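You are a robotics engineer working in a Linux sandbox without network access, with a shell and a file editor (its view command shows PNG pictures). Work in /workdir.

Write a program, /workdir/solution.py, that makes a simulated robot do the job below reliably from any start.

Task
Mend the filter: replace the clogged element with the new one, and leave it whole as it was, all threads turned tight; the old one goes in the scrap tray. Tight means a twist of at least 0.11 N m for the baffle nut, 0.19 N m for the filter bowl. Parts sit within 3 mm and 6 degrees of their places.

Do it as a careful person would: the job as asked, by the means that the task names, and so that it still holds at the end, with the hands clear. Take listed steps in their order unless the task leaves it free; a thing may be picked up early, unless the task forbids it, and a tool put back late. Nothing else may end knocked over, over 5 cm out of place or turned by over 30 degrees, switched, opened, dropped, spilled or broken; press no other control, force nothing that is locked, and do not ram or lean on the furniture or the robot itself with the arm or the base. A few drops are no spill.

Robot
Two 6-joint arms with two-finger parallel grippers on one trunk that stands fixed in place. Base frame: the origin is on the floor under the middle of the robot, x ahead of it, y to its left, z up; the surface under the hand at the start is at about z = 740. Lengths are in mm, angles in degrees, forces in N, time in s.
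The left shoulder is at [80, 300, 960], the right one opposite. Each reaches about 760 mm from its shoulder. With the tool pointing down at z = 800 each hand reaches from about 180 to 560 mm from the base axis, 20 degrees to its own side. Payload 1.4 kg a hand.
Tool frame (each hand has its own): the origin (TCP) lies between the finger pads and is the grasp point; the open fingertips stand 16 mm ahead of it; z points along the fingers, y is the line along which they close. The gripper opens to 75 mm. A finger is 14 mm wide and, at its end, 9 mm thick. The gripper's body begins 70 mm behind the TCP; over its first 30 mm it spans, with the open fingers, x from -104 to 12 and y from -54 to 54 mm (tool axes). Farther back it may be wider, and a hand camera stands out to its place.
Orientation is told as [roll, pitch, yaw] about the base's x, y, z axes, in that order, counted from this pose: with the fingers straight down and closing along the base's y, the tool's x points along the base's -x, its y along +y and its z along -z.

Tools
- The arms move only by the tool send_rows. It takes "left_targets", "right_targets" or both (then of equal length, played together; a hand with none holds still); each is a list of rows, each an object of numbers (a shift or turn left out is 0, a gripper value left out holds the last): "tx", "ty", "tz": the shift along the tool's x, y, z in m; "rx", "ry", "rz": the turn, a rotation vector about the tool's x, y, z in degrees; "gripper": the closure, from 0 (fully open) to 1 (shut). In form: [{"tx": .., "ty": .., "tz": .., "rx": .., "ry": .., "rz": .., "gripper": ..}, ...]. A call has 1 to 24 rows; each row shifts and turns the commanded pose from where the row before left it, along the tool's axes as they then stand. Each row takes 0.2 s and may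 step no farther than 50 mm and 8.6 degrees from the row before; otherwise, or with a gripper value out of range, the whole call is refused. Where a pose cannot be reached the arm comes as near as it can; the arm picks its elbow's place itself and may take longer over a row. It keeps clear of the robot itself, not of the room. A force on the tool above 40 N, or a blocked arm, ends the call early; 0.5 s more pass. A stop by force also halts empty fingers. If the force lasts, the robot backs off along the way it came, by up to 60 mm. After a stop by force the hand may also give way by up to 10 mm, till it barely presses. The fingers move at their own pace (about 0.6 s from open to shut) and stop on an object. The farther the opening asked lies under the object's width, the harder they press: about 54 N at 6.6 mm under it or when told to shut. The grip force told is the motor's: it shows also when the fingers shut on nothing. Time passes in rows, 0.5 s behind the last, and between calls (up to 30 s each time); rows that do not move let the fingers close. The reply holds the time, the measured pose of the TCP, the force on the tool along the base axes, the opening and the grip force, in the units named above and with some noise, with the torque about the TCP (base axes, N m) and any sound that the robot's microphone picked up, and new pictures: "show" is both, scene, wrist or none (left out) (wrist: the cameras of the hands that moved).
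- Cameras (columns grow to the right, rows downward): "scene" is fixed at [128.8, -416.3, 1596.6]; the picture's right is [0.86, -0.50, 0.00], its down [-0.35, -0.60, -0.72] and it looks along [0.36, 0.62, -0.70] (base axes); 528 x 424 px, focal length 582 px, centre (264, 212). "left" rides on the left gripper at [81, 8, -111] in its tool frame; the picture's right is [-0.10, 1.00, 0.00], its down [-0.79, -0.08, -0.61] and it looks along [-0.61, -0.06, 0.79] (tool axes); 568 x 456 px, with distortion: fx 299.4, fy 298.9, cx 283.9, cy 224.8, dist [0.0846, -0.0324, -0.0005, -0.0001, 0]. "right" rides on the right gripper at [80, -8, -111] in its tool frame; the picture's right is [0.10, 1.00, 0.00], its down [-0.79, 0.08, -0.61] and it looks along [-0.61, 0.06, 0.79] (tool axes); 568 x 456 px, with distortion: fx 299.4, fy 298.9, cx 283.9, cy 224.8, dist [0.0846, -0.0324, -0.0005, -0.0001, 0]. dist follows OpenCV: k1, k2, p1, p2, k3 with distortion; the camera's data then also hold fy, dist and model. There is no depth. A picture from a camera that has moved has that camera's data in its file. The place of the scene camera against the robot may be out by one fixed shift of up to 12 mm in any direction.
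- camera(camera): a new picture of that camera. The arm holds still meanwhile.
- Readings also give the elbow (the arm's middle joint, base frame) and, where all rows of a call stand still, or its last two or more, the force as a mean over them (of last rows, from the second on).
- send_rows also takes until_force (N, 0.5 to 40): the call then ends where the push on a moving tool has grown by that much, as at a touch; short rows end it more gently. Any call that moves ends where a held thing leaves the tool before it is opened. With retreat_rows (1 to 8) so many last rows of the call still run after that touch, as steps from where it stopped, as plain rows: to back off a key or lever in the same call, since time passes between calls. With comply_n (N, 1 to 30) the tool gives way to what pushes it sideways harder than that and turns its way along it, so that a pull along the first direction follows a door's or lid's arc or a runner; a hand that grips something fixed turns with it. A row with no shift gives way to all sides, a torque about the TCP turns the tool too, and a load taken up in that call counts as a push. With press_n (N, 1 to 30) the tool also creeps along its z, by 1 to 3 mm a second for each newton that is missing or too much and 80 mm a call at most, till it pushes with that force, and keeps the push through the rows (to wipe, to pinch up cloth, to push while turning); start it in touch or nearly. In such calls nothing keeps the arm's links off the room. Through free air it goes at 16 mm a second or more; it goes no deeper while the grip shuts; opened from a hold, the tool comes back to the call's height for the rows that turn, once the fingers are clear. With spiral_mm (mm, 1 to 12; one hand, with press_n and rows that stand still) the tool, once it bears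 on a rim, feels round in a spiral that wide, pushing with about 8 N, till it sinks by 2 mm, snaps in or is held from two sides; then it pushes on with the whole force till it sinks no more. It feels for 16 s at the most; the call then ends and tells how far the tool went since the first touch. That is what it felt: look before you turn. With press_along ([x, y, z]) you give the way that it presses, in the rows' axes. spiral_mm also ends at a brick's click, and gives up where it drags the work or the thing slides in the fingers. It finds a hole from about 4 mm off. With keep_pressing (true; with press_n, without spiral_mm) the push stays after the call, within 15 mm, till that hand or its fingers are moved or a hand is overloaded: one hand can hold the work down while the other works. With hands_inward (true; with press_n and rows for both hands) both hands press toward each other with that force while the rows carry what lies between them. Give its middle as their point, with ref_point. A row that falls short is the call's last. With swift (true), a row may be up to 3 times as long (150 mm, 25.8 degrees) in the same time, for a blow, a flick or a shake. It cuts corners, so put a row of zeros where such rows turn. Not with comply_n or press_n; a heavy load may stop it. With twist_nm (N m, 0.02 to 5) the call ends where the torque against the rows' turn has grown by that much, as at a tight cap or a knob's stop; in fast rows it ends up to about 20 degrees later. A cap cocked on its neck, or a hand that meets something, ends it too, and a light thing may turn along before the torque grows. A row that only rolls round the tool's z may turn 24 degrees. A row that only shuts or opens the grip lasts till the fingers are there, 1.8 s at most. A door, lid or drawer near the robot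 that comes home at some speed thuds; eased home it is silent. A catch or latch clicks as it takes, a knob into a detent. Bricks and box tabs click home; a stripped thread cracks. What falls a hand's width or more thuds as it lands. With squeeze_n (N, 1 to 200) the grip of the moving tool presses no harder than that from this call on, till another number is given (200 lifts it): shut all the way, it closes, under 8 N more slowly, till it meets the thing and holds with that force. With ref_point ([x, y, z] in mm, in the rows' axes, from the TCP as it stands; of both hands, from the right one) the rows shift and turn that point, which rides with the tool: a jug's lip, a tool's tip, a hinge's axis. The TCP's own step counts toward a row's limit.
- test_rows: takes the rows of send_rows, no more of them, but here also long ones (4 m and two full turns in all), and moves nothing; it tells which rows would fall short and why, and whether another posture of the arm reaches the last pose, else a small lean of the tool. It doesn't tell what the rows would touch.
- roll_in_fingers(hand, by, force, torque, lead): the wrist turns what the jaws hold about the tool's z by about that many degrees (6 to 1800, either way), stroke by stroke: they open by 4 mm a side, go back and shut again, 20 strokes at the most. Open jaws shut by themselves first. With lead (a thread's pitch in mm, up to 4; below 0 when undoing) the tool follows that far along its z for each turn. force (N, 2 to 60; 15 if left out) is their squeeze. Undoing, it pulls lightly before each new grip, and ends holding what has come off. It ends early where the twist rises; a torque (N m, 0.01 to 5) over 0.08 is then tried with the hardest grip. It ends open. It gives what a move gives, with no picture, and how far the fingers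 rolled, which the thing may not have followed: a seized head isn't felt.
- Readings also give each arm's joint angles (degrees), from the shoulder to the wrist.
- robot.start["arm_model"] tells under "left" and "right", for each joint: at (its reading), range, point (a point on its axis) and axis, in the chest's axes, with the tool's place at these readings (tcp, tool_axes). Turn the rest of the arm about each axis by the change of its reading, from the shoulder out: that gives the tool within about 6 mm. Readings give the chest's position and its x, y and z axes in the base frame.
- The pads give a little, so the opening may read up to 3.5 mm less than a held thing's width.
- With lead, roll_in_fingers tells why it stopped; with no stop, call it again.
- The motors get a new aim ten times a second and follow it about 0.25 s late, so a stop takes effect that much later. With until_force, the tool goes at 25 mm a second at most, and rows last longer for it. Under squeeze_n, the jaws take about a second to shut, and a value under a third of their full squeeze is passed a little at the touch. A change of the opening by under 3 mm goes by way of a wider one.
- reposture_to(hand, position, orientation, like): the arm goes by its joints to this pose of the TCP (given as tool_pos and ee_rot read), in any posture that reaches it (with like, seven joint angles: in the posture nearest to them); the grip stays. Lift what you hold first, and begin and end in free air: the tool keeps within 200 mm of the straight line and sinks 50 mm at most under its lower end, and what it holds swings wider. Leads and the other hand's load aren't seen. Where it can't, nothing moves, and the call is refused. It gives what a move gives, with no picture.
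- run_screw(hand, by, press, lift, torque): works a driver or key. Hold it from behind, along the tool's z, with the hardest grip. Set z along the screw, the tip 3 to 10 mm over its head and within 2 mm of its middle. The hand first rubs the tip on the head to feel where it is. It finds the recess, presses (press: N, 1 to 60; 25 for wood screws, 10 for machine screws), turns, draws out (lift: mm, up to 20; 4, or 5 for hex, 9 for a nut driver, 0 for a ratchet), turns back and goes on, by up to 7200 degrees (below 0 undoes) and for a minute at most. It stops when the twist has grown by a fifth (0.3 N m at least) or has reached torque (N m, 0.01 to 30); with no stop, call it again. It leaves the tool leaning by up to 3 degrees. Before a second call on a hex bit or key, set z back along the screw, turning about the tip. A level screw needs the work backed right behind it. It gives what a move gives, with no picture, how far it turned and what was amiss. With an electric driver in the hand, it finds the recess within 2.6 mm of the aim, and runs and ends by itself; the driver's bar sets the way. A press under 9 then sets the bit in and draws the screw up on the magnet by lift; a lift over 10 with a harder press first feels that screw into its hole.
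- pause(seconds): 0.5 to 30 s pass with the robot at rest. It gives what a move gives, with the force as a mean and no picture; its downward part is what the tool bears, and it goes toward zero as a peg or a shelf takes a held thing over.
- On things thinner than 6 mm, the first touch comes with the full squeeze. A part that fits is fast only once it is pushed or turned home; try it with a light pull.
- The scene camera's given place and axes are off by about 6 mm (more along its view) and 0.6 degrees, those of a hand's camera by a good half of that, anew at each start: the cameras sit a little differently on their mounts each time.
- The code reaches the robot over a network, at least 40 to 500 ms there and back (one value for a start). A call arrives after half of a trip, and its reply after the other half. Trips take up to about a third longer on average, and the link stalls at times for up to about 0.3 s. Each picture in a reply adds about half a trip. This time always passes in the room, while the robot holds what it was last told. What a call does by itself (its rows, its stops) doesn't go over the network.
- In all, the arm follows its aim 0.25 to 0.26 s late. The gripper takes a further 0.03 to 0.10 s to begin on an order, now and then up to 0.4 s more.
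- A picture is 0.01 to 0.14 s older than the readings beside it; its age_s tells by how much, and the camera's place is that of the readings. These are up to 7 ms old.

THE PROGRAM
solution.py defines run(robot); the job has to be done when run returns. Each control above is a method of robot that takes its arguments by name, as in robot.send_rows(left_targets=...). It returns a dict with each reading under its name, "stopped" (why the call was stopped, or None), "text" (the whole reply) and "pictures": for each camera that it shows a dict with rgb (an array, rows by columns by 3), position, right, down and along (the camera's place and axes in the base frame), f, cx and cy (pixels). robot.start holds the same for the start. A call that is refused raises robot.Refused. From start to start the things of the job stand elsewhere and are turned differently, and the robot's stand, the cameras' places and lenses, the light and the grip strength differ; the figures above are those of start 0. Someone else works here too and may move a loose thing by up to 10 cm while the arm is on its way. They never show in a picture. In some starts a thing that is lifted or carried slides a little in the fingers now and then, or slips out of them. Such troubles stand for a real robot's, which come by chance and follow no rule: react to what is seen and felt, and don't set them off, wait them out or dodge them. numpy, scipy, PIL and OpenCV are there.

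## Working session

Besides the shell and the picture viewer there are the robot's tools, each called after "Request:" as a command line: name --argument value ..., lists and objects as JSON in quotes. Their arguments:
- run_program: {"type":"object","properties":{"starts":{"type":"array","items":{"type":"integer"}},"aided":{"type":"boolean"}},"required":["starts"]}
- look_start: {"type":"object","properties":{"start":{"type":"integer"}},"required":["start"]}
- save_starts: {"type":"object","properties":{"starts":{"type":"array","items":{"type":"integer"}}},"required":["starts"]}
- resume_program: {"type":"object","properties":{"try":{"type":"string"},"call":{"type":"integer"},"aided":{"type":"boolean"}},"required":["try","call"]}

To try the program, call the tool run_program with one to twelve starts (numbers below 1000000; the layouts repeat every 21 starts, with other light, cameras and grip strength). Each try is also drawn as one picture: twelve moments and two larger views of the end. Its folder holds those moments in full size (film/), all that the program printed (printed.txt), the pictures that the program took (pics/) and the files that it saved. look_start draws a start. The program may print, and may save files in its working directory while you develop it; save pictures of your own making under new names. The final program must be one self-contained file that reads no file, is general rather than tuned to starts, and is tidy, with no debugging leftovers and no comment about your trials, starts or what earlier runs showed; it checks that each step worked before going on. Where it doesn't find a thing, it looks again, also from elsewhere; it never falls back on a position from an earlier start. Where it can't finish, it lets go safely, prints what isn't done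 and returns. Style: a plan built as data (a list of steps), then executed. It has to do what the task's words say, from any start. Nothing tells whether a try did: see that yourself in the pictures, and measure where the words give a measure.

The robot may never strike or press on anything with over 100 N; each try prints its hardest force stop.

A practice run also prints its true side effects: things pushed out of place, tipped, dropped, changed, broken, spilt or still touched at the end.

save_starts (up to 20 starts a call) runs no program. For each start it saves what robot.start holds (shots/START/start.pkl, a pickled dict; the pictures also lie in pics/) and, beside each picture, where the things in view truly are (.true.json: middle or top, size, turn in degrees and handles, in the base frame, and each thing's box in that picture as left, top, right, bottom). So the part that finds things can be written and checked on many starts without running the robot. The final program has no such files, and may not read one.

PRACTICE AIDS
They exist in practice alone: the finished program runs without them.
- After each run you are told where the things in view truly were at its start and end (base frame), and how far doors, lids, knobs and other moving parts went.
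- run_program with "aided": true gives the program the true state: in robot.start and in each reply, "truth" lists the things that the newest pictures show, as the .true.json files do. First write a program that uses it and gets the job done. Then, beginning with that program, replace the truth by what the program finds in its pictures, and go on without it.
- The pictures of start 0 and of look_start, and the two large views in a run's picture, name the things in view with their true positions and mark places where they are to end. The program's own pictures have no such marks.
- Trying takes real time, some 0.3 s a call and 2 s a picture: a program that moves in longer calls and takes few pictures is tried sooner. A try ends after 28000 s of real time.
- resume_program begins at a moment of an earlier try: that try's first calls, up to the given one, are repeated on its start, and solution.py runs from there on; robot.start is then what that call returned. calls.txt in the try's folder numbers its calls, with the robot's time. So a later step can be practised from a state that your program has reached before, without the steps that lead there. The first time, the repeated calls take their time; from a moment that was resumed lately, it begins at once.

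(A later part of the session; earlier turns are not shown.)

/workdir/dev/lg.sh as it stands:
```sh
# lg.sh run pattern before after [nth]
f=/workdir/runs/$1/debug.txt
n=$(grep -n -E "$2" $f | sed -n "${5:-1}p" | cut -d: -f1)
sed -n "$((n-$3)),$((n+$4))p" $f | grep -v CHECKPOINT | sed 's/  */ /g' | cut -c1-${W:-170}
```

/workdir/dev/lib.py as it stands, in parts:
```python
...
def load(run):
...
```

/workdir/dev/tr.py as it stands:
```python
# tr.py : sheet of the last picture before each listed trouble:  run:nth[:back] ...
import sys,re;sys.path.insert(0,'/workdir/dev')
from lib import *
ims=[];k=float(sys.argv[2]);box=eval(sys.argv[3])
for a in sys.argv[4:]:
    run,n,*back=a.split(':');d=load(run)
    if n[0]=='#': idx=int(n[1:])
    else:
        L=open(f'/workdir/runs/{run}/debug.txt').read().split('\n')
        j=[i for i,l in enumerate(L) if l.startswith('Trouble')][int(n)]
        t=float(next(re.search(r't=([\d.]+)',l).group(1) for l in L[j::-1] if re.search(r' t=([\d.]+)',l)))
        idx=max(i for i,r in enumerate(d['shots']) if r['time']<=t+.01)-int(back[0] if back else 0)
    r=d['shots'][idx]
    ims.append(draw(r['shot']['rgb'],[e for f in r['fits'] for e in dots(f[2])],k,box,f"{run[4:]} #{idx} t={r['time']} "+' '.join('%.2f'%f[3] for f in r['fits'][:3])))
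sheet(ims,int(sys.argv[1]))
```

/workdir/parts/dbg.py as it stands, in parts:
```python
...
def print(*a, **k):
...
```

View /workdir/dev/z.png

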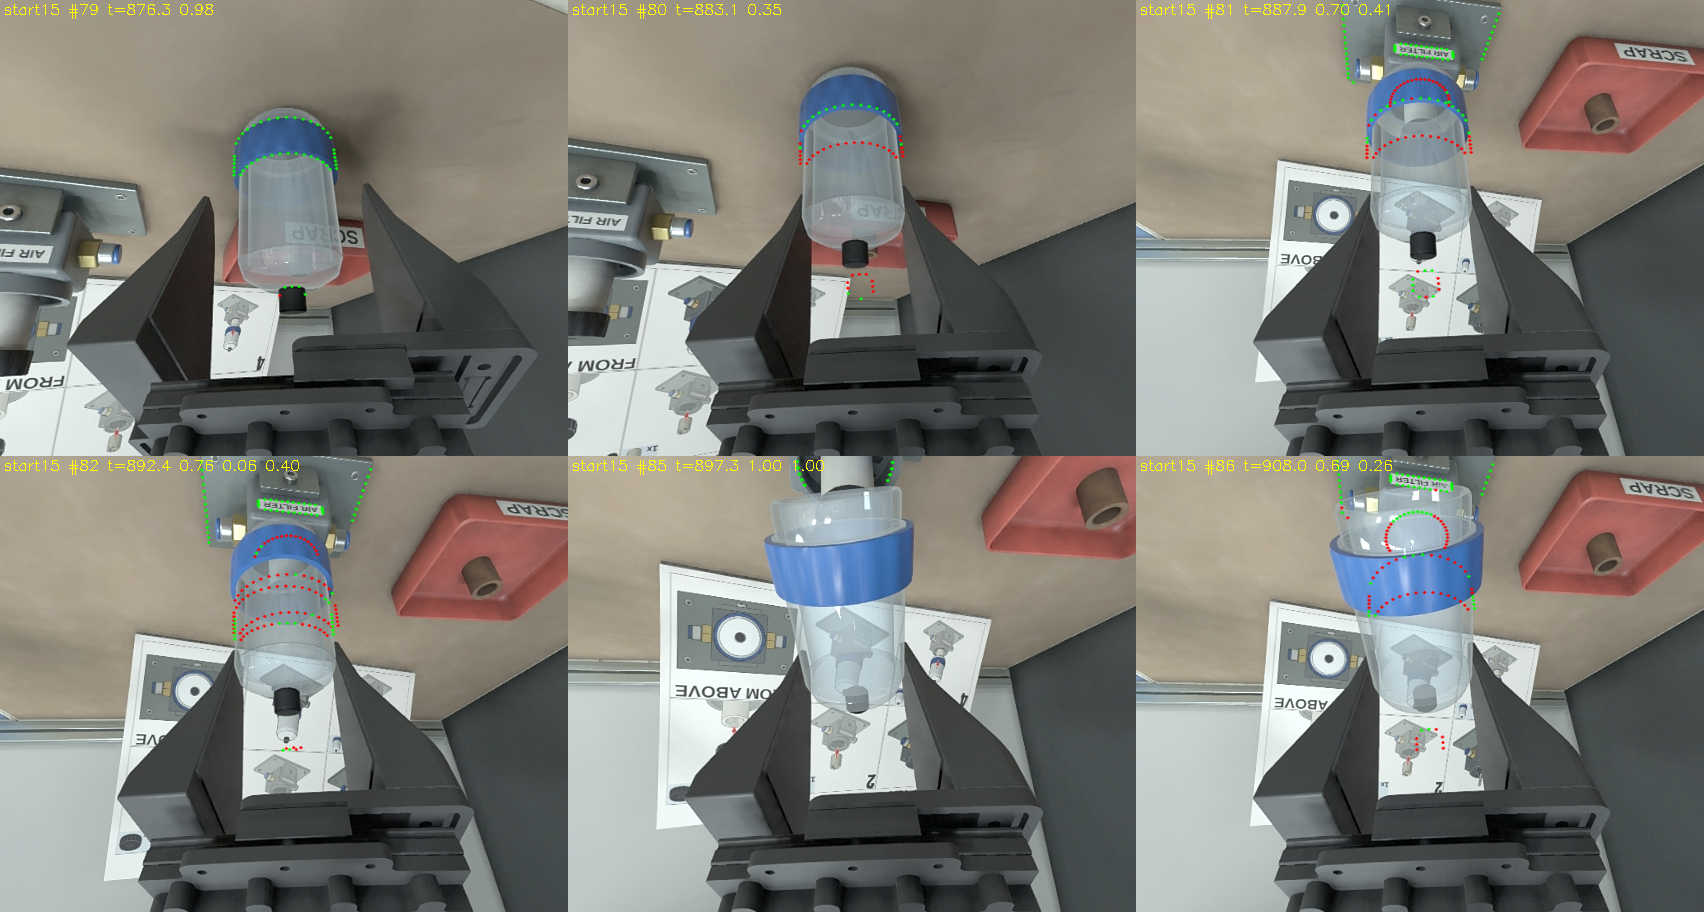

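```bash
cd /workdir && cat > dev/slides.py <<'E'
import sys;sys.path.insert(0,'/workdir/dev')
from lib import *
for run in sorted(glob.glob('/workdir/runs/'+sys.argv[1]+'/log.pkl')):
    d=pickle.load(open(run,'rb'));out=[]
    for i,r in enumerate(d['shots']):
        if not 20<r['width']<49: continue
        T=[t for t in r['truth'] or [] if 'centre' in t and t['name'] in ("baffle nut", "filter bowl", "element", "clogged element") and norm(np.array(t['centre'])-r['pose'][:3,3])<45]
        name={0:'element',1:'nut',2:'bowl'}[int(r['width']>27)+int(r['width']>38)]
        T=[t for t in T if name in t['name']]
        if T: out.append(f"{T[0]['name'][:1] if name=='element' else name[0]}{r['pose'][2,3]-T[0]['foot_top_z'][0]:.0f}"+(f"/{T[0]['tilt']}" if T[0]['tilt']>5 else ''))
    print(run.split('/')[-2],*out)
E
python3 dev/slides.py '02[568]*'
```

```text
025_start0
025_start1 b50 b48 b52 b53 b52 b49 b50 b51 b49 b49 b48 b48 b49 b49 b48 b47
025_start10
025_start14 b50 b48 b48 b49 b51 b48 b51 b52 b52 b49 b52 b54 b50 b51 b50 b50 b50 b50 b48 b46
025_start5
025_start7
026_start0 b50 b51 b51 n20 n18 n19 c26 c24 c23 e23 e17 e17 e17 e17 e17 e15 e16
026_start10 b52 b50 b50 n22 n19 n19 c25 c22 c22 e28 e28 e25 e27 e27 e27 e27 e27 e28 e25 e26 e26 e26 e28 e25
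026_start11 b51 b51 b51 n23 n21 n20 c27 c26 c24 c25 e33 e30 e28 e28 e28 e28 e28 e28 e27 e28 e29 e27 e26 e29 n22 n23 n22 n21 n22 n19 n20 n20 n21 n20 n20 n20 b49 b53 b51 b52 b49 b53 b48 b50 b50 b50 b50 b50 b49 b49
026_start13
026_start4 b51 b52 b51 n17 n18 n17 c24 c24 c24 e19 e21 e21 e21 e21 e22 e16 e17
026_start5 b51 b50 b50 n21 n20 n21 c26 c24 c24 e28 e28 e26 e27 e28 e28 e27 e28 e28 e26 e27 n22 n21 n22 n22 n21 n21 n21 n21 n21 n21 n21 n21 n21 n24 n20 n21 n20 n21 n21 n21 n21 n23 n20 n21 n21 n21 n21 n21 n21 n21 n24 n20 n21 n21 n21 n21 n21 n21 n22 n21 n21 n21 n22 n22 n23 n22 n20 n21 n21 n21 n21 n24 n20 n21 n21 n21 n21 n21 n22 n22 n24 n21 n22 n21 n21 n22 n22 n22 n23 n21 n22 n21 n21 n22 n22 n22 n22 n21 n21 n23 n23 n21 n22 n21 n21 n21 n21 n22 n23 n20 n21 n21 n21 n21 n22 n21 n22 n23 n20 n21 n21 n21 n22 n22 n21 n22 n23 n20 n21 n21 n21 n22 n22 n21 n23 n21 n23 n21 n21 n21 n21 n22 n22 n22 n24 n20 n22 n21 n22 n22 n22 n22 n24 n20 n22 n21 n22 n22 n22 n22 n24 n21 n21 n22 n22 n22 n22 n22 n22 n22 n22 n22 n23 n22 n20 n22 n22 n22 n22 n23 n21 n21 n22 n21 n21 n22 n22 n22 n24 n20 n22 n21 n22 n22 n22 n22 n24 n20 n22 n21 n22 n22 n22 n22 n22 n25
026_start7 b50 b52 b53 n20 n21 n21 c26 c24 c24 e28 e28 e28 e30 e26 e29 e27 e30 e26 e27 e27 e27 n21 n21 n21 n21 n22 n22 n21 n22 n21 n20 n21 b54 b53 b53 b55 b51 b54 b53 b53 b53 b52 b52 b52 b51 b51 b50 b51 b51 b51 b49 b50 b49 b50 b49 b49 b49 b49 b48 b50 b48 b48 b50 b51 b51 b51 b50 b50 b50 b50 b50 b49 b50 b48 b48
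026_start9 b51 b51 b51 n22 n20 n20 c26 c22 c21 e29 e25 e26 e27 e26 e27 e26 e27 e24 e26 e25 e26 e25 n19 n21 n19 n19 n20 n20 n19 n18 n19 n18 n19 n18 b50 b52 b52 b52 b50 b53 b51 b52 b52 b51 b53 b51 b51 b52 b51 b51 b51 b53 b50 b51 b50 b51 b50 b50 b50 b51 b50 b50 b50 b50 b50 b51 b51 b50 b51 b50 b51 b51 b50 b51 b51 b50 b51 b50 b49 b50 b50 b50 b50 b49 b50 b50 b49 b49 b49 b49 b49 b49 b48
028_start12 b50 b47 b47 n21 n18 n18 c27 c23 c24 e22 e23 e28 e28 e28 e27 e27 e28 e27 e27 n20 n20 n22 n22 n22 n22 n22 n21 b51 b52 b52 b52 b53 b52 b52 b52 b51 b51 b51
028_start15 b50 b49 b49 n19 n18 n18 c25 c23 c22 e30 e27 e28 e29 e28 e28 e28 e28 e27 e28 e28 e28 n19 n22 n20 n22 n21 n21 n21 n21 n22 n21 b71 b77 b76/6 b77/6 b77/6 b70/53 b65/61 b65/62 b64/61 b63/62 b63/62 b64/62 b61/63 b60/63 b60/64 b61/63 b60/63 b61/63 b60/64 b62/62 b60/63 b61/63 b60/63 b62/62 b60/63 b60/63 b61/63 b60/63 b62/60 b68/60 b61/61 b62/61 b67/60 b62/60 b68/60 b67/61 b68/60 b66/61 b66/60 b65/60 b67/61 b65/60 b67/61 b68/60 b67/60 b66/60 b68/57 b69/57 b69/56 b70/56 b66/57 b65/57 b65/57 b66/57 b64/58 b66/57 b64/58 b71/50 b71/50 b72/48 b71/49 b71/48 b71/49 b70/49 b71/48 b71/49 b71/48 b77/48 b71/49 b71/49 b77/48 b71/48 b76/49 b75/48 b78/46 b76/46 b76/46 b76/46 b78/46 b76/46 b77/46 b78/46 b76/46 b75/46 b76/46 b77/46 b77/45 b78/45 b73/46 b73/46 b73/47 b74/46 b73/47 b73/46 b72/47 b74/46 b73/47 b74/46 b72/46 b73/46 b73/47 b72/46 b73/46 b73/46 b73/46 b79/45 b74/45 b74/44 b79/44 b74/44 b79/44 b79/44 b80/44 b78/44 b78/44 b79/39 b81/39 b80/39 b81/39 b81/39 b81/39 b80/39 b80/39 b82/39 b80/39 b82/39 b77/39 b78/38 b78/37 b78/37 b78/38 b78/37 b77/38 b79/37 b78/38 b79/37 b78/37 b77/37 b79/35 b79/34 b79/34 b79/35 b78/34 b84/34
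028_start16 b48 b47 b47 n20 n18 n19 c26 c22 c22 e27 e27 e26 e27 e25 e26 e25 e25 n19 n19 n20 n20 n21 n19 n20 n20 n21 n21 b49 b52 b53 b51 b51 b51 b51 b51 b50 b51 b51
028_start17 b51 b52 b52 n20 n24 n23 c27 c25 c25 e29 e28 e28 e27 e27 e27 e28 e27 e26 e26 n25 n21 n21 n22 n22 n22 n22 n22 b51 b52 b52 b53 b53 b52 b52 b52 b52 b52 b52 b50
028_start18 b83/11 b82/22 b83/23 n20 n19 n19 c27 c23 c24
028_start19 b51 b47 b47 n21 n22 n22 c26 c23 c24 e28 e28 e29 e28 e28 e27 e27 e27 e27 n21 n18 n19 n19 n19 n18 n19 n18 n18 b51 b54 b54 b51 b53 b51 b52 b52 b51 b51 b51 b51 b50
028_start20 b49 b47 b47 n18 n20 n20 c25 c22 c22 e21 e24 e26 e26 e25 e25 e26 e25 e25 e26 n20 n20 n20 n20 n20 n20 n19 n19
028_start21 b65 b65 b64 n20 n18 n19 c26 c24 c24
028_start25 b50 b53 b54/6 n18 n18 n17 c25 c23 c23 e25 e22 e23 e23 e24 e22 e24 e22 n19 n19 n20 n21 n21 n20 n21 n20 n20 b51 b51 b53 b52 b53 b52 b51 b51 b52 b50 b52 b49
028_start26 b52 b51 b52 n21 n21 n21 c25 c22 c22 e29 e30 e26 e28 e29 e27 e29 e28 e27 e27 e28 e28 n22 n20 n20 n21 n19 n20 n20 b50 b52 b51 b52 b53 b51 b50 b51 b52 b50
028_start6 b51 b50 b48 n20 n20 n19 c26 c21 c22 e28 e29 e28 e29 e29 e28 e28 e28 e27 e27 n20 n19 n19 n21 n20 n20 n21 n20 n20 b52 b51 b51 b51 b50 b50 b50 b51 b51 b51 b49
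028_start8 b56 b50 b49 n24 n23 n22 c26 c19 c19 e29 e29 e27 e28 e28 e27 e27 e27 n23 n19 n19 n21 n20 n20 n20 n20 b52 b55 b53 b51 b50 b51 b51 b51 b51 b50
```

```bash
cd /workdir && W=220 sh dev/lg.sh 028_start20 Trouble 50 45 | sed "s/\['head.*//" | grep -v TRUTH
```

```text
 263 t=619.0 l p=[494.8 13.64 860.15] lead=[ 0.33 1.68 -1.62 1.15 0.73 1.08] F=[-2.6, 2.0, -0.7] T=[0.01, -0.01, -0.01] w=59.8 g=0.2 
 264 t=625.9 l p=[498.78 15.34 859.11] lead=[-0.31 1.31 -1.13 1.46 -0.72 -1.31] F=[-3.4, 1.8, -0.2] T=[0.04, 0.16, 0.03] w=31.2 g=8.8 
 265 t=631.2 l p=[494.09 14.65 859.37] lead=[ 0.37 1.72 -1.76 0.98 0.73 0.98] F=[-2.7, 1.5, 0.1] T=[-0.04, 0.02, 0.0] w=60.0 g=0.1 
 266 t=632.0 l p=[494.17 15.63 859.85] lead=[ 0.11 0.16 -0.18 -0.02 0.05 -0.1 ] F=[-0.7, 0.8, -1.0] T=[0.01, -0.01, -0.01] w=60.0 g=0.0 
 fit#63 locate x=[ 0.04 0.04 0.17 0.04 -0.02 0.08] share=0.90 n=69 merit=0.87
 268 t=633.4 l p=[493.82 14.78 859.86] lead=[ 0.05 -0.11 0.24 -1.27 -0.84 -0.07] F=[-2.0, 1.3, -0.5] T=[0.01, 0.02, -0.02] w=60.0 g=0.1 
 269 t=634.4 l p=[495.2 12.07 859.56] lead=[ 0.07 0.01 -0.03 -1.11 -0.64 -0.02] F=[-1.4, 1.0, -1.0] T=[0.03, 0.01, -0.01] w=60.0 g=0.0 
 270 t=641.5 l p=[498.79 17.48 858.7 ] lead=[-0.18 1.4 -1.24 1.24 -0.95 -1.18] F=[-3.7, 1.5, 0.1] T=[0.1, 0.14, 0.04] w=30.6 g=13.9 
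 271 t=646.8 l p=[494.4 14.17 858.58] lead=[ 0.34 1.47 -1.38 0.83 0.67 0.93] F=[-2.8, 2.9, -0.3] T=[0.04, 0.0, 0.02] w=60.5 g=0.0 
 272 t=653.9 l p=[498.82 15.36 858.09] lead=[-0.29 1.1 -0.79 1.22 -0.66 -1.4 ] F=[-3.0, 1.1, 0.4] T=[0.03, 0.2, 0.05] w=30.5 g=12.4 
 273 t=659.2 l p=[493.48 14.41 859.12] lead=[ 0.31 1.88 -1.96 0.95 0.68 0.58] F=[-2.6, 2.3, -0.5] T=[-0.02, 0.01, -0.05] w=59.4 g=0.0 
 274 t=666.1 l p=[498.93 16.28 858.35] lead=[-0.2 1.59 -1.59 1.68 -0.63 -1.11] F=[-3.6, 1.3, -0.9] T=[0.05, 0.12, 0.06] w=31.3 g=9.2 
 275 t=671.5 l p=[494.19 14.6 858. ] lead=[ 0.39 1.65 -1.69 0.97 0.77 1.01] F=[-3.7, 3.0, 0.2] T=[-0.05, 0.01, 0.0] w=60.3 g=0.0 
 276 t=678.6 l p=[498.66 15.59 857.29] lead=[-0.23 1.66 -1.92 2. -0.49 -0.94] F=[-2.2, 0.2, 0.5] T=[0.06, 0.2, 0.01] w=31.0 g=14.1 
 277 t=683.9 l p=[493.98 14.12 857.94] lead=[ 0.36 1.58 -1.48 0.79 0.83 0.8 ] F=[-2.7, 3.2, -0.8] T=[-0.02, 0.0, -0.01] w=59.8 g=0.1 
 278 t=684.7 l p=[494. 15.03 858.2 ] lead=[ 0.08 0.2 -0.31 0.08 -0.01 -0.17] F=[-0.9, 0.3, 0.4] T=[0.01, -0.03, 0.0] w=59.8 g=0.0 
 fit#64 locate x=[ 0.14 -0.04 -0.1 0.03 -0.01 0.01] share=0.88 n=68 merit=0.86
 280 t=686.2 l p=[494.51 13.9 858.13] lead=[ 0. -1.08 -0.02 -0.79 -0.88 -0.02] F=[0.6, -0.5, -0.4] T=[0.02, -0.03, -0.06] w=59.8 g=0.0 
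 281 t=687.2 l p=[494.67 12.08 858.14] lead=[ 0.02 -0.06 0.12 -0.86 -0.72 -0. ] F=[-0.6, -0.8, -0.6] T=[0.03, -0.01, -0.03] w=59.8 g=0.1 
 282 t=694.3 l p=[498.94 17.3 856.84] lead=[-0.19 1.3 -1.15 1.27 -0.94 -1.32] F=[-2.2, 0.8, 0.7] T=[0.05, 0.23, 0.03] w=30.6 g=13.7 
 283 t=699.6 l p=[494.43 14.59 857.92] lead=[ 0.38 1.95 -2.15 1.35 0.69 1.01] F=[-3.3, 3.3, -0.6] T=[-0.03, -0.01, -0.05] w=60.2 g=0.1 
 284 t=706.7 l p=[498.74 15.02 857.58] lead=[-0.3 1.34 -1.06 1.38 -0.56 -1.11] F=[-2.4, 1.4, -0.4] T=[0.02, 0.12, 0.07] w=31.4 g=6.2 
 285 t=712.0 l p=[494.17 12.89 857.02] lead=[ 0.24 1.04 -0.5 0.23 0.74 0.62] F=[-3.1, 2.3, -0.4] T=[-0.03, 0.0, -0.01] w=60.6 g=0.1 
 286 t=719.1 l p=[498.88 16.9 855.95] lead=[-0.19 1.1 -0.81 1. -0.8 -1.02] F=[-2.2, 0.7, 1.1] T=[0.09, 0.18, 0.03] w=31.0 g=10.8 
 287 t=724.4 l p=[493.71 14.18 857.51] lead=[ 0.27 1.89 -1.96 1.06 0.6 0.82] F=[-3.9, 2.7, -0.5] T=[0.01, -0.03, -0.04] w=59.8 g=0.1 
 288 t=731.5 l p=[498.88 15.75 856.56] lead=[-0.19 1.37 -1.19 1.43 -0.45 -1.13] F=[-3.2, 1.9, 0.3] T=[-0.02, 0.17, 0.04] w=30.5 g=11.1 
 289 t=737.0 l p=[494.66 14.12 856.93] lead=[ 0.37 1.63 -1.51 0.96 0.73 1. ] F=[-3.1, 3.1, 0.2] T=[0.0, 0.0, -0.02] w=60.5 g=0.0 
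 290 t=737.8 l p=[494.67 15.08 857.24] lead=[ 0.09 0.06 -0.04 -0.16 -0.02 -0.28] F=[-0.9, -0.4, 0.1] T=[0.03, -0.02, -0.01] w=60.5 g=0.1 
 fit#65 locate x=[-0.03 -0.13 0.17 -0.01 -0.04 0.01] share=0.94 n=72 merit=0.87
 292 t=739.1 l p=[494.74 13.4 856.66] lead=[ 0.07 1.07 -0.03 -0.68 -0.57 -0.09] F=[0.6, 0.9, 0.2] T=[0.06, 0.0, 0.01] w=60.5 g=0.0 
 293 t=746.2 l p=[498.95 16.91 855.81] lead=[-0.2 1.91 -2.26 2.19 -0.86 -1.25] F=[-2.9, 1.0, -0.2] T=[0.04, 0.18, 0.05] w=31.4 g=13.5 
 294 t=751.5 l p=[494.83 13.49 856.17] lead=[ 0.37 1.02 -0.39 0.23 0.86 0.87] F=[-3.0, 2.7, 0.5] T=[-0.02, 0.02, -0.01] w=59.9 g=0.1 
 295 t=758.7 l p=[498.75 15.16 855.13] lead=[-0.27 1.66 -1.92 2.1 -0.5 -1.05] F=[-2.1, -0.4, -0.4] T=[0.06, 0.18, 0.05] w=30.9 g=11.6 
 296 t=764.0 l p=[494.19 12.72 855.52] lead=[ 0.21 1.2 -0.83 0.53 0.68 0.7 ] F=[-2.0, 3.1, -0.6] T=[-0.01, 0.02, -0.01] w=59.5 g=0.0 
 297 t=771.1 l p=[498.99 16.07 854.52] lead=[-0.23 1.71 -2.04 2.11 -0.69 -0.93] F=[-3.6, 0.7, 0.0] T=[0.04, 0.11, 0.05] w=30.6 g=11.3 
===== screw the baffle nut on 5_tighten t = 771.1 wall 11:45:12 cpu 42 MB 206
 298 t=776.5 l p=[494.39 14.38 855.23] lead=[ 0.38 1.39 -1.18 0.67 0.76 1.07] F=[-3.6, 2.5, -0.6] T=[-0.04, 0.03, -0.01] w=60.3 g=0.1 
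 299 t=777.3 l p=[494.32 15.06 855.59] lead=[ 0.07 0.21 -0.31 0.08 0.05 -0.16] F=[-0.3, 1.6, 0.2] T=[-0.01, -0.01, 0.0] w=60.3 g=0.1 
 fit#66 locate x=[-0.03 0.25 -0.27 0.06 0.03 0.01] share=0.91 n=71 merit=0.87
 301 t=778.6 l p=[494.18 14.61 855.33] lead=[ 0.03 -1.04 -0.19 -0.8 -0.92 -0.03] F=[1.0, -0.7, 0.1] T=[0.0, 0.0, -0.01] w=60.3 g=0.0 
 302 t=779.7 l p=[495.2 12.19 855.47] lead=[-0.02 -1.1 0.02 -0.69 -1.03 -0.01] F=[2.2, -0.7, 0.2] T=[0.0, 0.0, 0.01] w=60.3 g=0.1 
 303 t=782.5 l p=[495.4 13.18 854.98] lead=[ 0.07 -0.15 0.18 -0.19 -0.07 0.09] F=[-0.7, 0.7, 1.1] T=[-0.11, -0.15, 0.02] w=31.0 g=26.5 
 304 t=784.3 l p=[495.45 15.06 854.67] lead=[-0.04 -1.31 0.71 -0.57 -0.9 -0.95] F=[1.6, -0.5, 0.0] T=[-0.12, -0.12, 0.03] w=30.7 g=25.3 
 305 t=786.2 l p=[495.46 15.43 854. ] lead=[-0.05 -1.52 0.95 -0.65 -0.83 -1.04] F=[2.3, -1.2, 1.4] T=[-0.08, 0.04, 0.06] w=30.7 g=25.8 
 306 t=788.0 l p=[495.68 15.91 853.76] lead=[-0.12 -1.47 0.77 -0.34 -0.91 -1.01] F=[2.1, -1.9, 1.4] T=[-0.19, -0.04, 0.04] w=30.7 g=25.7 
 307 t=789.8 l p=[496.33 16.25 853.24] lead=[-0.1 0.61 -0.21 0.35 -0.76 -0.99] F=[-1.2, 0.8, 1.0] T=[-0.03, 0.01, 0.05] w=30.7 g=25.3 
 308 t=791.6 l p=[496.97 16.84 853.05] lead=[-0.09 1.35 -1.8 2.04 -0.7 -1.06] F=[-2.0, 0.7, 0.0] T=[-0.01, 0.09, 0.02] w=30.7 g=25.4 
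 309 t=793.5 l p=[497.74 16.77 853.29] lead=[-0.17 1.26 -1.51 1.72 -0.73 -0.92] F=[-2.3, 0.8, 0.0] T=[-0.03, 0.16, 0.03] w=30.7 g=25.3 
 310 t=795.3 l p=[498.65 16.64 853.88] lead=[-0.24 1.36 -1.49 1.65 -0.87 -1.12] F=[-2.7, 1.4, -0.3] T=[0.06, 0.18, 0.05] w=30.7 g=25.4 
Trouble at 'screw the baffle nut on': a pose is out of the left arm's reach.
 312 t=797.8 l p=[498.13 16.33 854.14] lead=[-0.03 0.12 -0.19 0.11 0.04 -0.02] F=[0.3, 0.8, 0.7] T=[-0.02, 0.21, -0.02] w=30.7 g=25.5 
 313 t=799.2 l p=[498.16 16.23 854.02] lead=[-0.01 0.03 -0.09 0.1 -0.01 -0.02] F=[-0.6, 0.8, 0.3] T=[0.0, 0.0, -0.03] w=55.6 g=0.2 
 314 t=802.0 l p=[497.83 18.73 849.98] lead=[ 0.36 -1.64 0.77 -0.77 0.56 0.92] F=[2.3, -1.2, 0.2] T=[0.0, 0.03, 0.03] w=55.6 g=0.1 
===== screw the baffle nut on 5_take_off t = 802.0 wall 11:45:51 cpu 43 MB 206
 315 t=804.7 l p=[461.89 38.56 930.42] lead=[ 0.26 -1.01 0.94 0.59 0.13 0.56] F=[2.3, -0.3, -0.2] T=[-0.01, -0.02, -0.02] w=60.5 g=0.0 
 316 t=805.5 l p=[462.14 38.73 930.35] lead=[ 0.05 -0.02 0.01 0.02 0.06 0.02] F=[0.2, 0.5, -0.3] T=[-0.01, 0.01, -0.01] w=60.5 g=0.0 
 fit#67 locate x=[-0.05 0.9 2.57 -0.2 0.04 -0.14] share=1.00 n=75 merit=0.97
 fit#67 near x=[ 0.82 0.02 -0.7 -0.17 0.26 0. ] share=1.00 n=48 merit=0.98
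 318 t=807.9 l p=[478.12 27.72 882.04] lead=[ 0.35 1.45 -1.76 -0.41 0.83 0.85] F=[-1.0, 1.2, -0.7] T=[0.03, 0.04, -0.02] w=60.5 g=0.1 
 fit#68 locate x=[-0.27 0.82 -0.33 -0.01 0.05 0.03] share=0.92 n=77 merit=0.90
 fit#68 near x=[ 0.54 0.13 -0.25 -0.15 0.07 0. ] share=1.00 n=48 merit=0.98
 320 t=810.1 l p=[493.28 18.01 852.73] lead=[ 0.32 1.35 -1.48 -0.54 0.65 0.76] F=[-1.6, 1.8, 0.3] T=[0.02, 0.03, -0.01] w=60.5 g=0.1 
 fit#69 locate x=[ 0.2 -0.3 -0.25 -0.08 -0.03 -0.09] share=0.95 n=78 merit=0.89
 322 t=813.5 l p=[496.76 17.2 854.24] lead=[-0.3 1.42 -1.35 0.93 -0.88 -0.96] F=[-4.7, 1.4, -0.3] T=[0.03, 0.0, 0.0] w=60.5 g=0.0 
 323 t=814.4 l p=[495.85 17.19 854.63] lead=[-0.04 0.19 -0.26 -0.01 0.03 0.1 ] F=[-0.5, 0.3, 1.6] T=[-0.04, 0.0, 0.03] w=60.5 g=0.1 
 fit#70 locate x=[-0.98 -1.18 -1.54 0.19 0.09 -0.11] share=0.98 n=48 merit=0.86
 325 t=815.8 l p=[496.44 16.58 853.37] lead=[-0.03 -1.28 0. -0.69 0.73 -0.03] F=[-0.5, 0.2, -0.6] T=[-0.02, 0.01, -0.02] w=60.5 g=0.0 
 326 t=816.9 l p=[498.64 16.32 853.71] lead=[ 0.04 -1.37 -0.23 -0.16 0.9 0.01] F=[2.9, -1.4, 0.3] T=[-0.01, 0.04, 0.01] w=60.5 g=0.0 
 327 t=823.4 l p=[494.36 12.32 853.79] lead=[ 0.38 1.23 -1.11 1.08 1.38 1.8 ] F=[-2.2, 2.5, -1.1] T=[0.12, 0.29, -0.06] w=30.4 g=25.7 
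 328 t=828.7 l p=[496.56 17.25 855.76] lead=[-0.28 1.3 -0.84 0.42 -0.8 -0.97] F=[-3.5, 1.0, 0.3] T=[0.02, 0.01, 0.02] w=60.1 g=0.0 
 329 t=835.2 l p=[494.14 12.12 856.18] lead=[ 0.18 1.45 -1.16 1. 0.88 1.8 ] F=[-2.7, 2.8, -0.4] T=[0.18, 0.08, -0.04] w=30.4 g=25.5 
 330 t=840.6 l p=[496.05 17.84 855.3 ] lead=[-0.27 1.26 -0.93 0.29 -0.82 -0.66] F=[-4.5, 1.1, -0.7] T=[0.0, -0.03, 0.0] w=60.2 g=0.0 
 331 t=847.2 l p=[493.9 12.03 856.29] lead=[ 0.21 1.76 -1.78 1.45 1.05 1.85] F=[-2.6, 1.4, 0.4] T=[0.16, 0.19, -0.02] w=30.8 g=26.3 
 332 t=852.5 l p=[496.07 17.42 856.08] lead=[-0.3 1.56 -1.42 0.75 -0.8 -0.75] F=[-4.1, 2.1, -0.3] T=[0.0, 0.01, 0.0] w=59.7 g=0.0 
 333 t=859.0 l p=[494.13 12.09 856.63] lead=[ 0.21 1.74 -1.77 1.46 0.96 1.71] F=[-3.4, 2.5, -0.7] T=[0.17, 0.19, -0.04] w=30.4 g=25.1 
 334 t=864.6 l p=[496.43 17.62 855.84] lead=[-0.25 1.19 -0.85 0.36 -0.77 -0.73] F=[-3.2, 1.7, -1.0] T=[0.03, -0.05, -0.02] w=60.5 g=0.0 
 335 t=865.4 l p=[495.71 17.57 855.73] lead=[-0.05 0.16 -0.32 0.11 -0. 0.09] F=[-0.7, -1.3, 0.3] T=[-0.01, 0.0, -0.03] w=60.5 g=0.1 
 fit#71 locate x=[-0.52 -0.29 -0.14 0.12 -0.11 0.17] share=0.98 n=47 merit=0.90
 337 t=867.0 l p=[496.62 16.71 853.73] lead=[-0.01 -0.84 -1.11 0.29 0.71 -0.01] F=[3.3, -2.0, 1.1] T=[0.0, 0.01, 0.03] w=60.5 g=0.0 
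 338 t=868.0 l p=[496.89 16.9 853.82] lead=[ 0.03 -1.13 -0.11 0.06 0.95 -0. ] F=[2.3, -1.7, -0.3] T=[-0.04, -0.01, -0.01] w=60.5 g=0.0 
 339 t=875.0 l p=[493.32 11.46 851.11] lead=[ 0.37 0.73 -0.99 1.02 1.77 1.33] F=[-2.4, 2.8, 1.6] T=[0.05, 0.24, -0.02] w=30.3 g=26.0 
 340 t=880.3 l p=[496.35 17.4 856.41] lead=[-0.32 1.74 -1.85 1.18 -0.92 -0.84] F=[-3.9, 1.5, -0.1] T=[0.03, -0.02, 0.06] w=60.3 g=0.1 
 341 t=887.1 l p=[493.39 12.05 856.97] lead=[ 0.18 1.53 -1.42 0.97 1. 1.16] F=[-2.1, 1.7, 0.1] T=[0.13, 0.18, -0.01] w=31.0 g=25.1 
 342 t=892.4 l p=[495.98 17.03 856.86] lead=[-0.34 1.36 -1.11 0.56 -0.81 -0.84] F=[-5.0, 1.7, -0.3] T=[0.0, -0.02, 0.01] w=59.4 g=0.2 
 343 t=898.9 l p=[493.73 11.82 857.81] lead=[ 0.13 1.62 -1.52 1.16 0.83 1.35] F=[-3.5, 2.4, 0.1] T=[0.06, 0.16, -0.08] w=30.7 g=25.1 
 344 t=904.5 l p=[495.98 18.07 857.15] lead=[-0.23 1.48 -1.35 0.58 -0.75 -0.62] F=[-3.6, 1.2, 0.1] T=[0.05, -0.03, 0.04] w=59.6 g=0.1 
 345 t=910.8 l p=[493.09 11.3 858. ] lead=[ 0.19 1.26 -0.79 0.57 1.31 1.45] F=[-3.0, 1.9, -0.6] T=[0.01, 0.22, -0.04] w=30.2 g=25.0 
 346 t=916.0 l p=[496.22 16.47 857.69] lead=[-0.38 1.79 -1.94 1.36 -0.8 -0.95] F=[-3.7, 2.0, 0.3] T=[0.04, 0.01, 0.01] w=60.0 g=0.1 
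 347 t=916.9 l p=[495.45 16.32 858.24] lead=[-0.06 0.15 -0.15 -0.06 -0.01 0.12] F=[-0.3, 1.4, -0.1] T=[0.04, -0.03, -0.02] w=60.0 g=0.1 
 fit#72 locate x=[ 0.09 -0.25 -0.41 0.08 0.06 0.13] share=1.00 n=49 merit=0.92
 349 t=918.3 l p=[496.2 16.34 858.13] lead=[-0.03 -1.12 0.1 -0.88 0.86 -0.03] F=[-1.0, 0.4, -0.5] T=[-0.05, -0.01, 0.02] w=60.0 g=0.1 
 350 t=919.4 l p=[497.39 17.27 857.72] lead=[ 0.02 0.01 -0.1 -0.91 0.88 0.01] F=[0.1, -0.1, -0.3] T=[-0.03, 0.01, 0.01] w=60.0 g=0.1 
 351 t=925.7 l p=[493. 11.34 858.17] lead=[ 0.22 1.52 -1.31 1.03 1.46 1.89] F=[-2.4, 1.3, 0.0] T=[0.1, 0.2, -0.05] w=31.0 g=24.7 
 352 t=931.0 l p=[496.26 16.64 858.1 ] lead=[-0.38 1.5 -1.35 0.86 -0.88 -0.89] F=[-5.3, 1.2, -0.2] T=[0.02, -0.02, 0.02] w=59.6 g=0.1 
```

```bash
cd /workdir && W=220 sh dev/lg.sh 028_start20 Trouble 32 25 2 | sed "s/\['head.*//" | grep -v TRUTH; python3 dev/tr.py 3 1.0 0,0,568,456 028_start20:#72 028_start20:#73 028_start20:#74 028_start20:1 028_start20:2:2 028_start20:2
```

```text
 368 t=991.7 l p=[494.59 12.47 860.47] lead=[ 0.11 0.88 -1.87 1.68 -0.07 -0.41] F=[-2.4, 1.8, -3.2] T=[-0.12, -0.17, 0.02] w=30.2 g=26.0 
 rise 0.3
 369 t=993.1 l p=[494.36 12.34 860.77] lead=[ 0.19 1.32 -4.46 3.81 -0.03 -0.63] F=[-0.8, 1.2, -4.4] T=[-0.06, -0.16, -0.03] w=30.2 g=25.8 
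 rise 0.6
 370 t=994.1 l p=[493.51 12.1 860.65] lead=[ 0.2 -1.03 0.53 -0.59 -0.05 -0.51] F=[2.5, -3.4, 2.2] T=[0.03, 0.18, 0.03] w=30.2 g=26.2 
 371 t=999.5 l p=[495.81 17.92 860.78] lead=[-0.3 1.94 -1.96 1.08 -0.95 -1.1 ] F=[-3.6, 0.9, 0.2] T=[-0.04, -0.06, -0.04] w=60.0 g=0.0 
 372 t=1006.0 l p=[493.21 11.48 861.68] lead=[ 0.11 2.05 -2.12 1.52 1. 1.49] F=[-3.0, 2.3, 0.2] T=[0.07, 0.1, -0.02] w=30.5 g=25.4 
 373 t=1007.4 l p=[494.03 12.24 861.9 ] lead=[ 0.1 0.86 -1.87 1.74 -0.11 -0.41] F=[-2.4, 3.5, -3.3] T=[-0.18, -0.16, 0.01] w=30.5 g=25.1 
 rise 0.2
 374 t=1008.9 l p=[493.2 11.55 862.23] lead=[ 0.1 0.87 -3.59 3.21 -0.06 -0.66] F=[-2.4, 2.9, -5.4] T=[-0.21, -0.15, 0.02] w=30.5 g=25.6 
 rise 0.6
 375 t=1009.9 l p=[493.21 12.26 862.07] lead=[ 0.05 -1.42 1.26 -1.16 -0.1 -0.91] F=[1.6, -2.4, 1.0] T=[-0.17, -0.01, 0.05] w=30.5 g=25.2 
 376 t=1015.2 l p=[496.12 16.94 860.39] lead=[-0.32 1.82 -1.96 1.27 -0.76 -0.9 ] F=[-4.2, 1.3, -0.2] T=[0.03, -0.03, 0.04] w=60.3 g=0.0 
 377 t=1021.7 l p=[494.07 11.8 861.05] lead=[ 0.22 2.06 -2.36 1.96 1.12 1.98] F=[-2.4, 0.8, 0.6] T=[0.18, 0.19, -0.06] w=30.9 g=25.9 
 378 t=1023.1 l p=[494.6 12.5 861.41] lead=[ 0.1 1.07 -2.22 1.96 -0.03 -0.34] F=[-2.0, 3.4, -2.5] T=[-0.02, -0.08, 0.02] w=30.9 g=26.1 
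 rise 0.4
 379 t=1024.6 l p=[494.6 12.24 861.83] lead=[ 0.18 0.62 -3.06 2.89 -0.01 -0.58] F=[-2.6, 2.9, -5.0] T=[-0.13, -0.15, 0.0] w=30.9 g=25.4 
 rise 0.8
 380 t=1025.6 l p=[493.65 12.21 861.64] lead=[ 0.2 -1.3 1.1 -1.02 -0.04 -0.6 ] F=[2.5, -3.0, 1.5] T=[-0.04, 0.12, 0.04] w=30.9 g=25.4 
 381 t=1031.1 l p=[496.08 17.41 860.57] lead=[-0.29 1.8 -1.95 1.14 -0.74 -0.51] F=[-4.0, 1.2, 0.5] T=[0.02, -0.01, 0.01] w=59.7 g=0.0 
 382 t=1032.0 l p=[495.35 17.32 861.24] lead=[-0.05 0.16 -0.15 -0.08 0.01 0.19] F=[-0.7, -0.3, -1.0] T=[-0.02, -0.02, 0.02] w=59.7 g=0.1 
 fit#74 locate x=[-0.14 -0.27 0.12 -0. -0.05 0.05] share=1.00 n=47 merit=0.93
 384 t=1033.4 l p=[498.04 15.76 860.95] lead=[-0.01 1.09 -0.13 -0.23 0.76 -0.01] F=[0.5, -0.2, -0.7] T=[0.0, 0.02, 0.03] w=59.7 g=0.0 
 385 t=1034.6 l p=[496.65 17.05 861.17] lead=[-0.01 -1.03 0. 0.29 0.88 0.01] F=[0.2, 0.7, -0.2] T=[-0.01, 0.03, 0.01] w=59.7 g=0.1 
 386 t=1041.3 l p=[492.94 10.91 861.63] lead=[ 0.19 1.89 -1.91 1.31 1.4 0.87] F=[-2.9, 2.4, 0.4] T=[-0.03, 0.05, -0.02] w=30.4 g=25.0 
 387 t=1042.8 l p=[492.62 11.35 862.02] lead=[-0.01 1.11 -2.29 1.88 -0.12 -0.29] F=[-2.1, 3.1, -0.4] T=[-0.01, -0.03, 0.04] w=30.4 g=25.0 
 rise 0.4
 388 t=1044.2 l p=[490.92 13.11 868.81] lead=[ 0.04 1.11 -2.51 1.45 -0.06 -0.52] F=[-2.1, 1.8, -0.5] T=[-0.04, 0.0, 0.02] w=30.4 g=24.4 
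 rise 7.2
 389 t=1045.2 l p=[495.43 8.73 863.48] lead=[ 0.21 -1.22 1.15 -0.17 0.07 -0.53] F=[2.5, -1.5, -1.0] T=[0.0, 0.01, 0.07] w=30.5 g=24.5 
 390 t=1050.5 l p=[495.8 17.21 861.18] lead=[-0.29 2.12 -2.49 1.62 -0.71 -1.11] F=[-4.7, 0.6, -0.9] T=[0.01, 0.0, 0.02] w=60.3 g=0.0 ['heard: thud']
 391 t=1058.2 l p=[495.21 13.05 861.05] lead=[ 0.36 1.25 -0.94 0.87 0.89 1.27] F=[-2.8, 1.9, -1.6] T=[-0.01, -0.01, -0.02] w=1.1 g=0.1 
Trouble at 'screw the baffle nut on': the fingers missed the baffle nut.
 393 t=1060.6 l p=[493.96 14.8 861.1 ] lead=[ 0.07 0.22 -0.36 0.14 0. -0.02] F=[-0.6, 1.0, 0.0] T=[0.0, -0.02, 0.0] w=1.1 g=0.0 
 394 t=1062.2 l p=[494.31 15.29 861.01] lead=[ 0.07 0.04 -0.09 0.08 0. 0.03] F=[-0.1, 0.2, 0.1] T=[0.01, -0.01, -0.01] w=55.0 g=0.2 
 395 t=1065.1 l p=[492.48 15.4 856.08] lead=[-0.26 -1.64 0.53 -0.48 -0.55 -0.75] F=[2.6, -2.6, -0.2] T=[0.03, 0.02, 0.03] w=55.0 g=0.1 
===== screw the baffle nut on 5_take_off t = 1065.1 wall 11:50:58 cpu 49 MB 206
 396 t=1067.7 l p=[461.57 37.64 929.34] lead=[-0.06 -1.14 0.9 0.7 0.01 -0.27] F=[2.0, -0.4, 0.2] T=[-0.05, 0.01, 0.0] w=59.9 g=0.0 
 397 t=1068.5 l p=[461.32 37. 929.03] lead=[-0.07 -0.09 0.08 -0.04 0.02 -0.08] F=[1.0, 0.1, -0.7] T=[0.03, 0.03, -0.02] w=59.9 g=0.1 
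 fit#75 locate x=[ 0.18 0.08 2.48 -0.22 -0.04 -0.43] share=0.97 n=72 merit=0.94
 399 t=1071.0 l p=[476.51 24.88 880.85] lead=[-0.03 1.34 -1.87 -0.18 0.62 0.26] F=[-1.8, 1.4, 0.1] T=[0.01, 0.06, -0.06] w=59.9 g=0.0 
 fit#76 locate x=[ 0.59 1.72 -0. 0.02 0.05 0.13] share=0.93 n=78 merit=0.91
 401 t=1073.0 l p=[491.75 18.12 853.51] lead=[-0.15 1.63 -1.74 -0.66 -0.03 -0.19] F=[-2.7, 1.1, 0.1] T=[0.02, 0.02, -0.01] w=59.9 g=0.0 
 fit#77 locate x=[-0.66 -1.03 -0.33 -0.06 -0. -0.13] share=0.94 n=79 merit=0.86
 403 t=1076.2 l p=[496.32 17.84 855.28] lead=[-0.22 1.74 -1.73 0.98 -0.74 -0.76] F=[-3.7, 1.8, 0.1] T=[0.03, -0.01, 0.03] w=59.9 g=0.0 
 404 t=1077.1 l p=[495.29 17.87 855.32] lead=[-0.05 0.17 -0.3 0.01 0.03 0.1 ] F=[-0.9, 0.9, 0.3] T=[0.03, -0.03, 0.0] w=59.9 g=0.1 
 fit#78 locate x=[-0.15 -0. -1.9 0.21 0.01 0.14] share=0.98 n=49 merit=0.90
 406 t=1078.6 l p=[496.9 17.18 855.31] lead=[ 0. -1.26 0.41 -1.1 0.56 -0.01] F=[0.0, 0.8, 0.0] T=[-0.02, -0.03, 0.0] w=59.9 g=0.0 
 407 t=1086.3 l p=[495.09 12.84 854.91] lead=[ 0.41 1.4 -1.22 1.2 1.21 1.91] F=[-2.8, 2.9, -0.1] T=[-0.05, 0.03, -0.13] w=5.6 g=28.5 
Trouble at 'screw the baffle nut on': the fingers missed the baffle nut.
 409 t=1088.8 l p=[495.06 13.63 854.95] lead=[ 0.06 0.21 -0.38 0.22 -0.01 0.09] F=[-0.7, 0.2, 0.2] T=[-0.07, -0.03, -0.04] w=5.5 g=27.9 
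 410 t=1090.4 l p=[495.33 14.31 855.05] lead=[ 0.08 0.08 -0.14 0.06 0.01 -0. ] F=[-0.4, 0.5, -0.4] T=[0.08, -0.02, 0.0] w=54.8 g=0.1 
 411 t=1093.2 l p=[493.61 15.02 850.11] lead=[-0.2 -1.56 0.39 -0.37 -0.56 -0.82] F=[3.3, -1.2, 1.1] T=[0.05, 0.01, 0.02] w=54.8 g=0.0 
===== screw the baffle nut on 5_take_off t = 1093.2 wall 11:51:27 cpu 50 MB 206
 412 t=1095.9 l p=[458.86 39.42 927.68] lead=[-0.06 -0.88 0.29 0.55 0.01 -0.34] F=[1.7, -1.5, 0.1] T=[-0.02, -0.02, 0.03] w=60.2 g=0.0 
 413 t=1096.7 l p=[458.76 39.03 927.59] lead=[-0.05 -0.08 0.11 -0.08 -0.02 -0.02] F=[0.7, -0.7, -0.4] T=[0.02, 0.02, -0.02] w=60.2 g=0.0 
```

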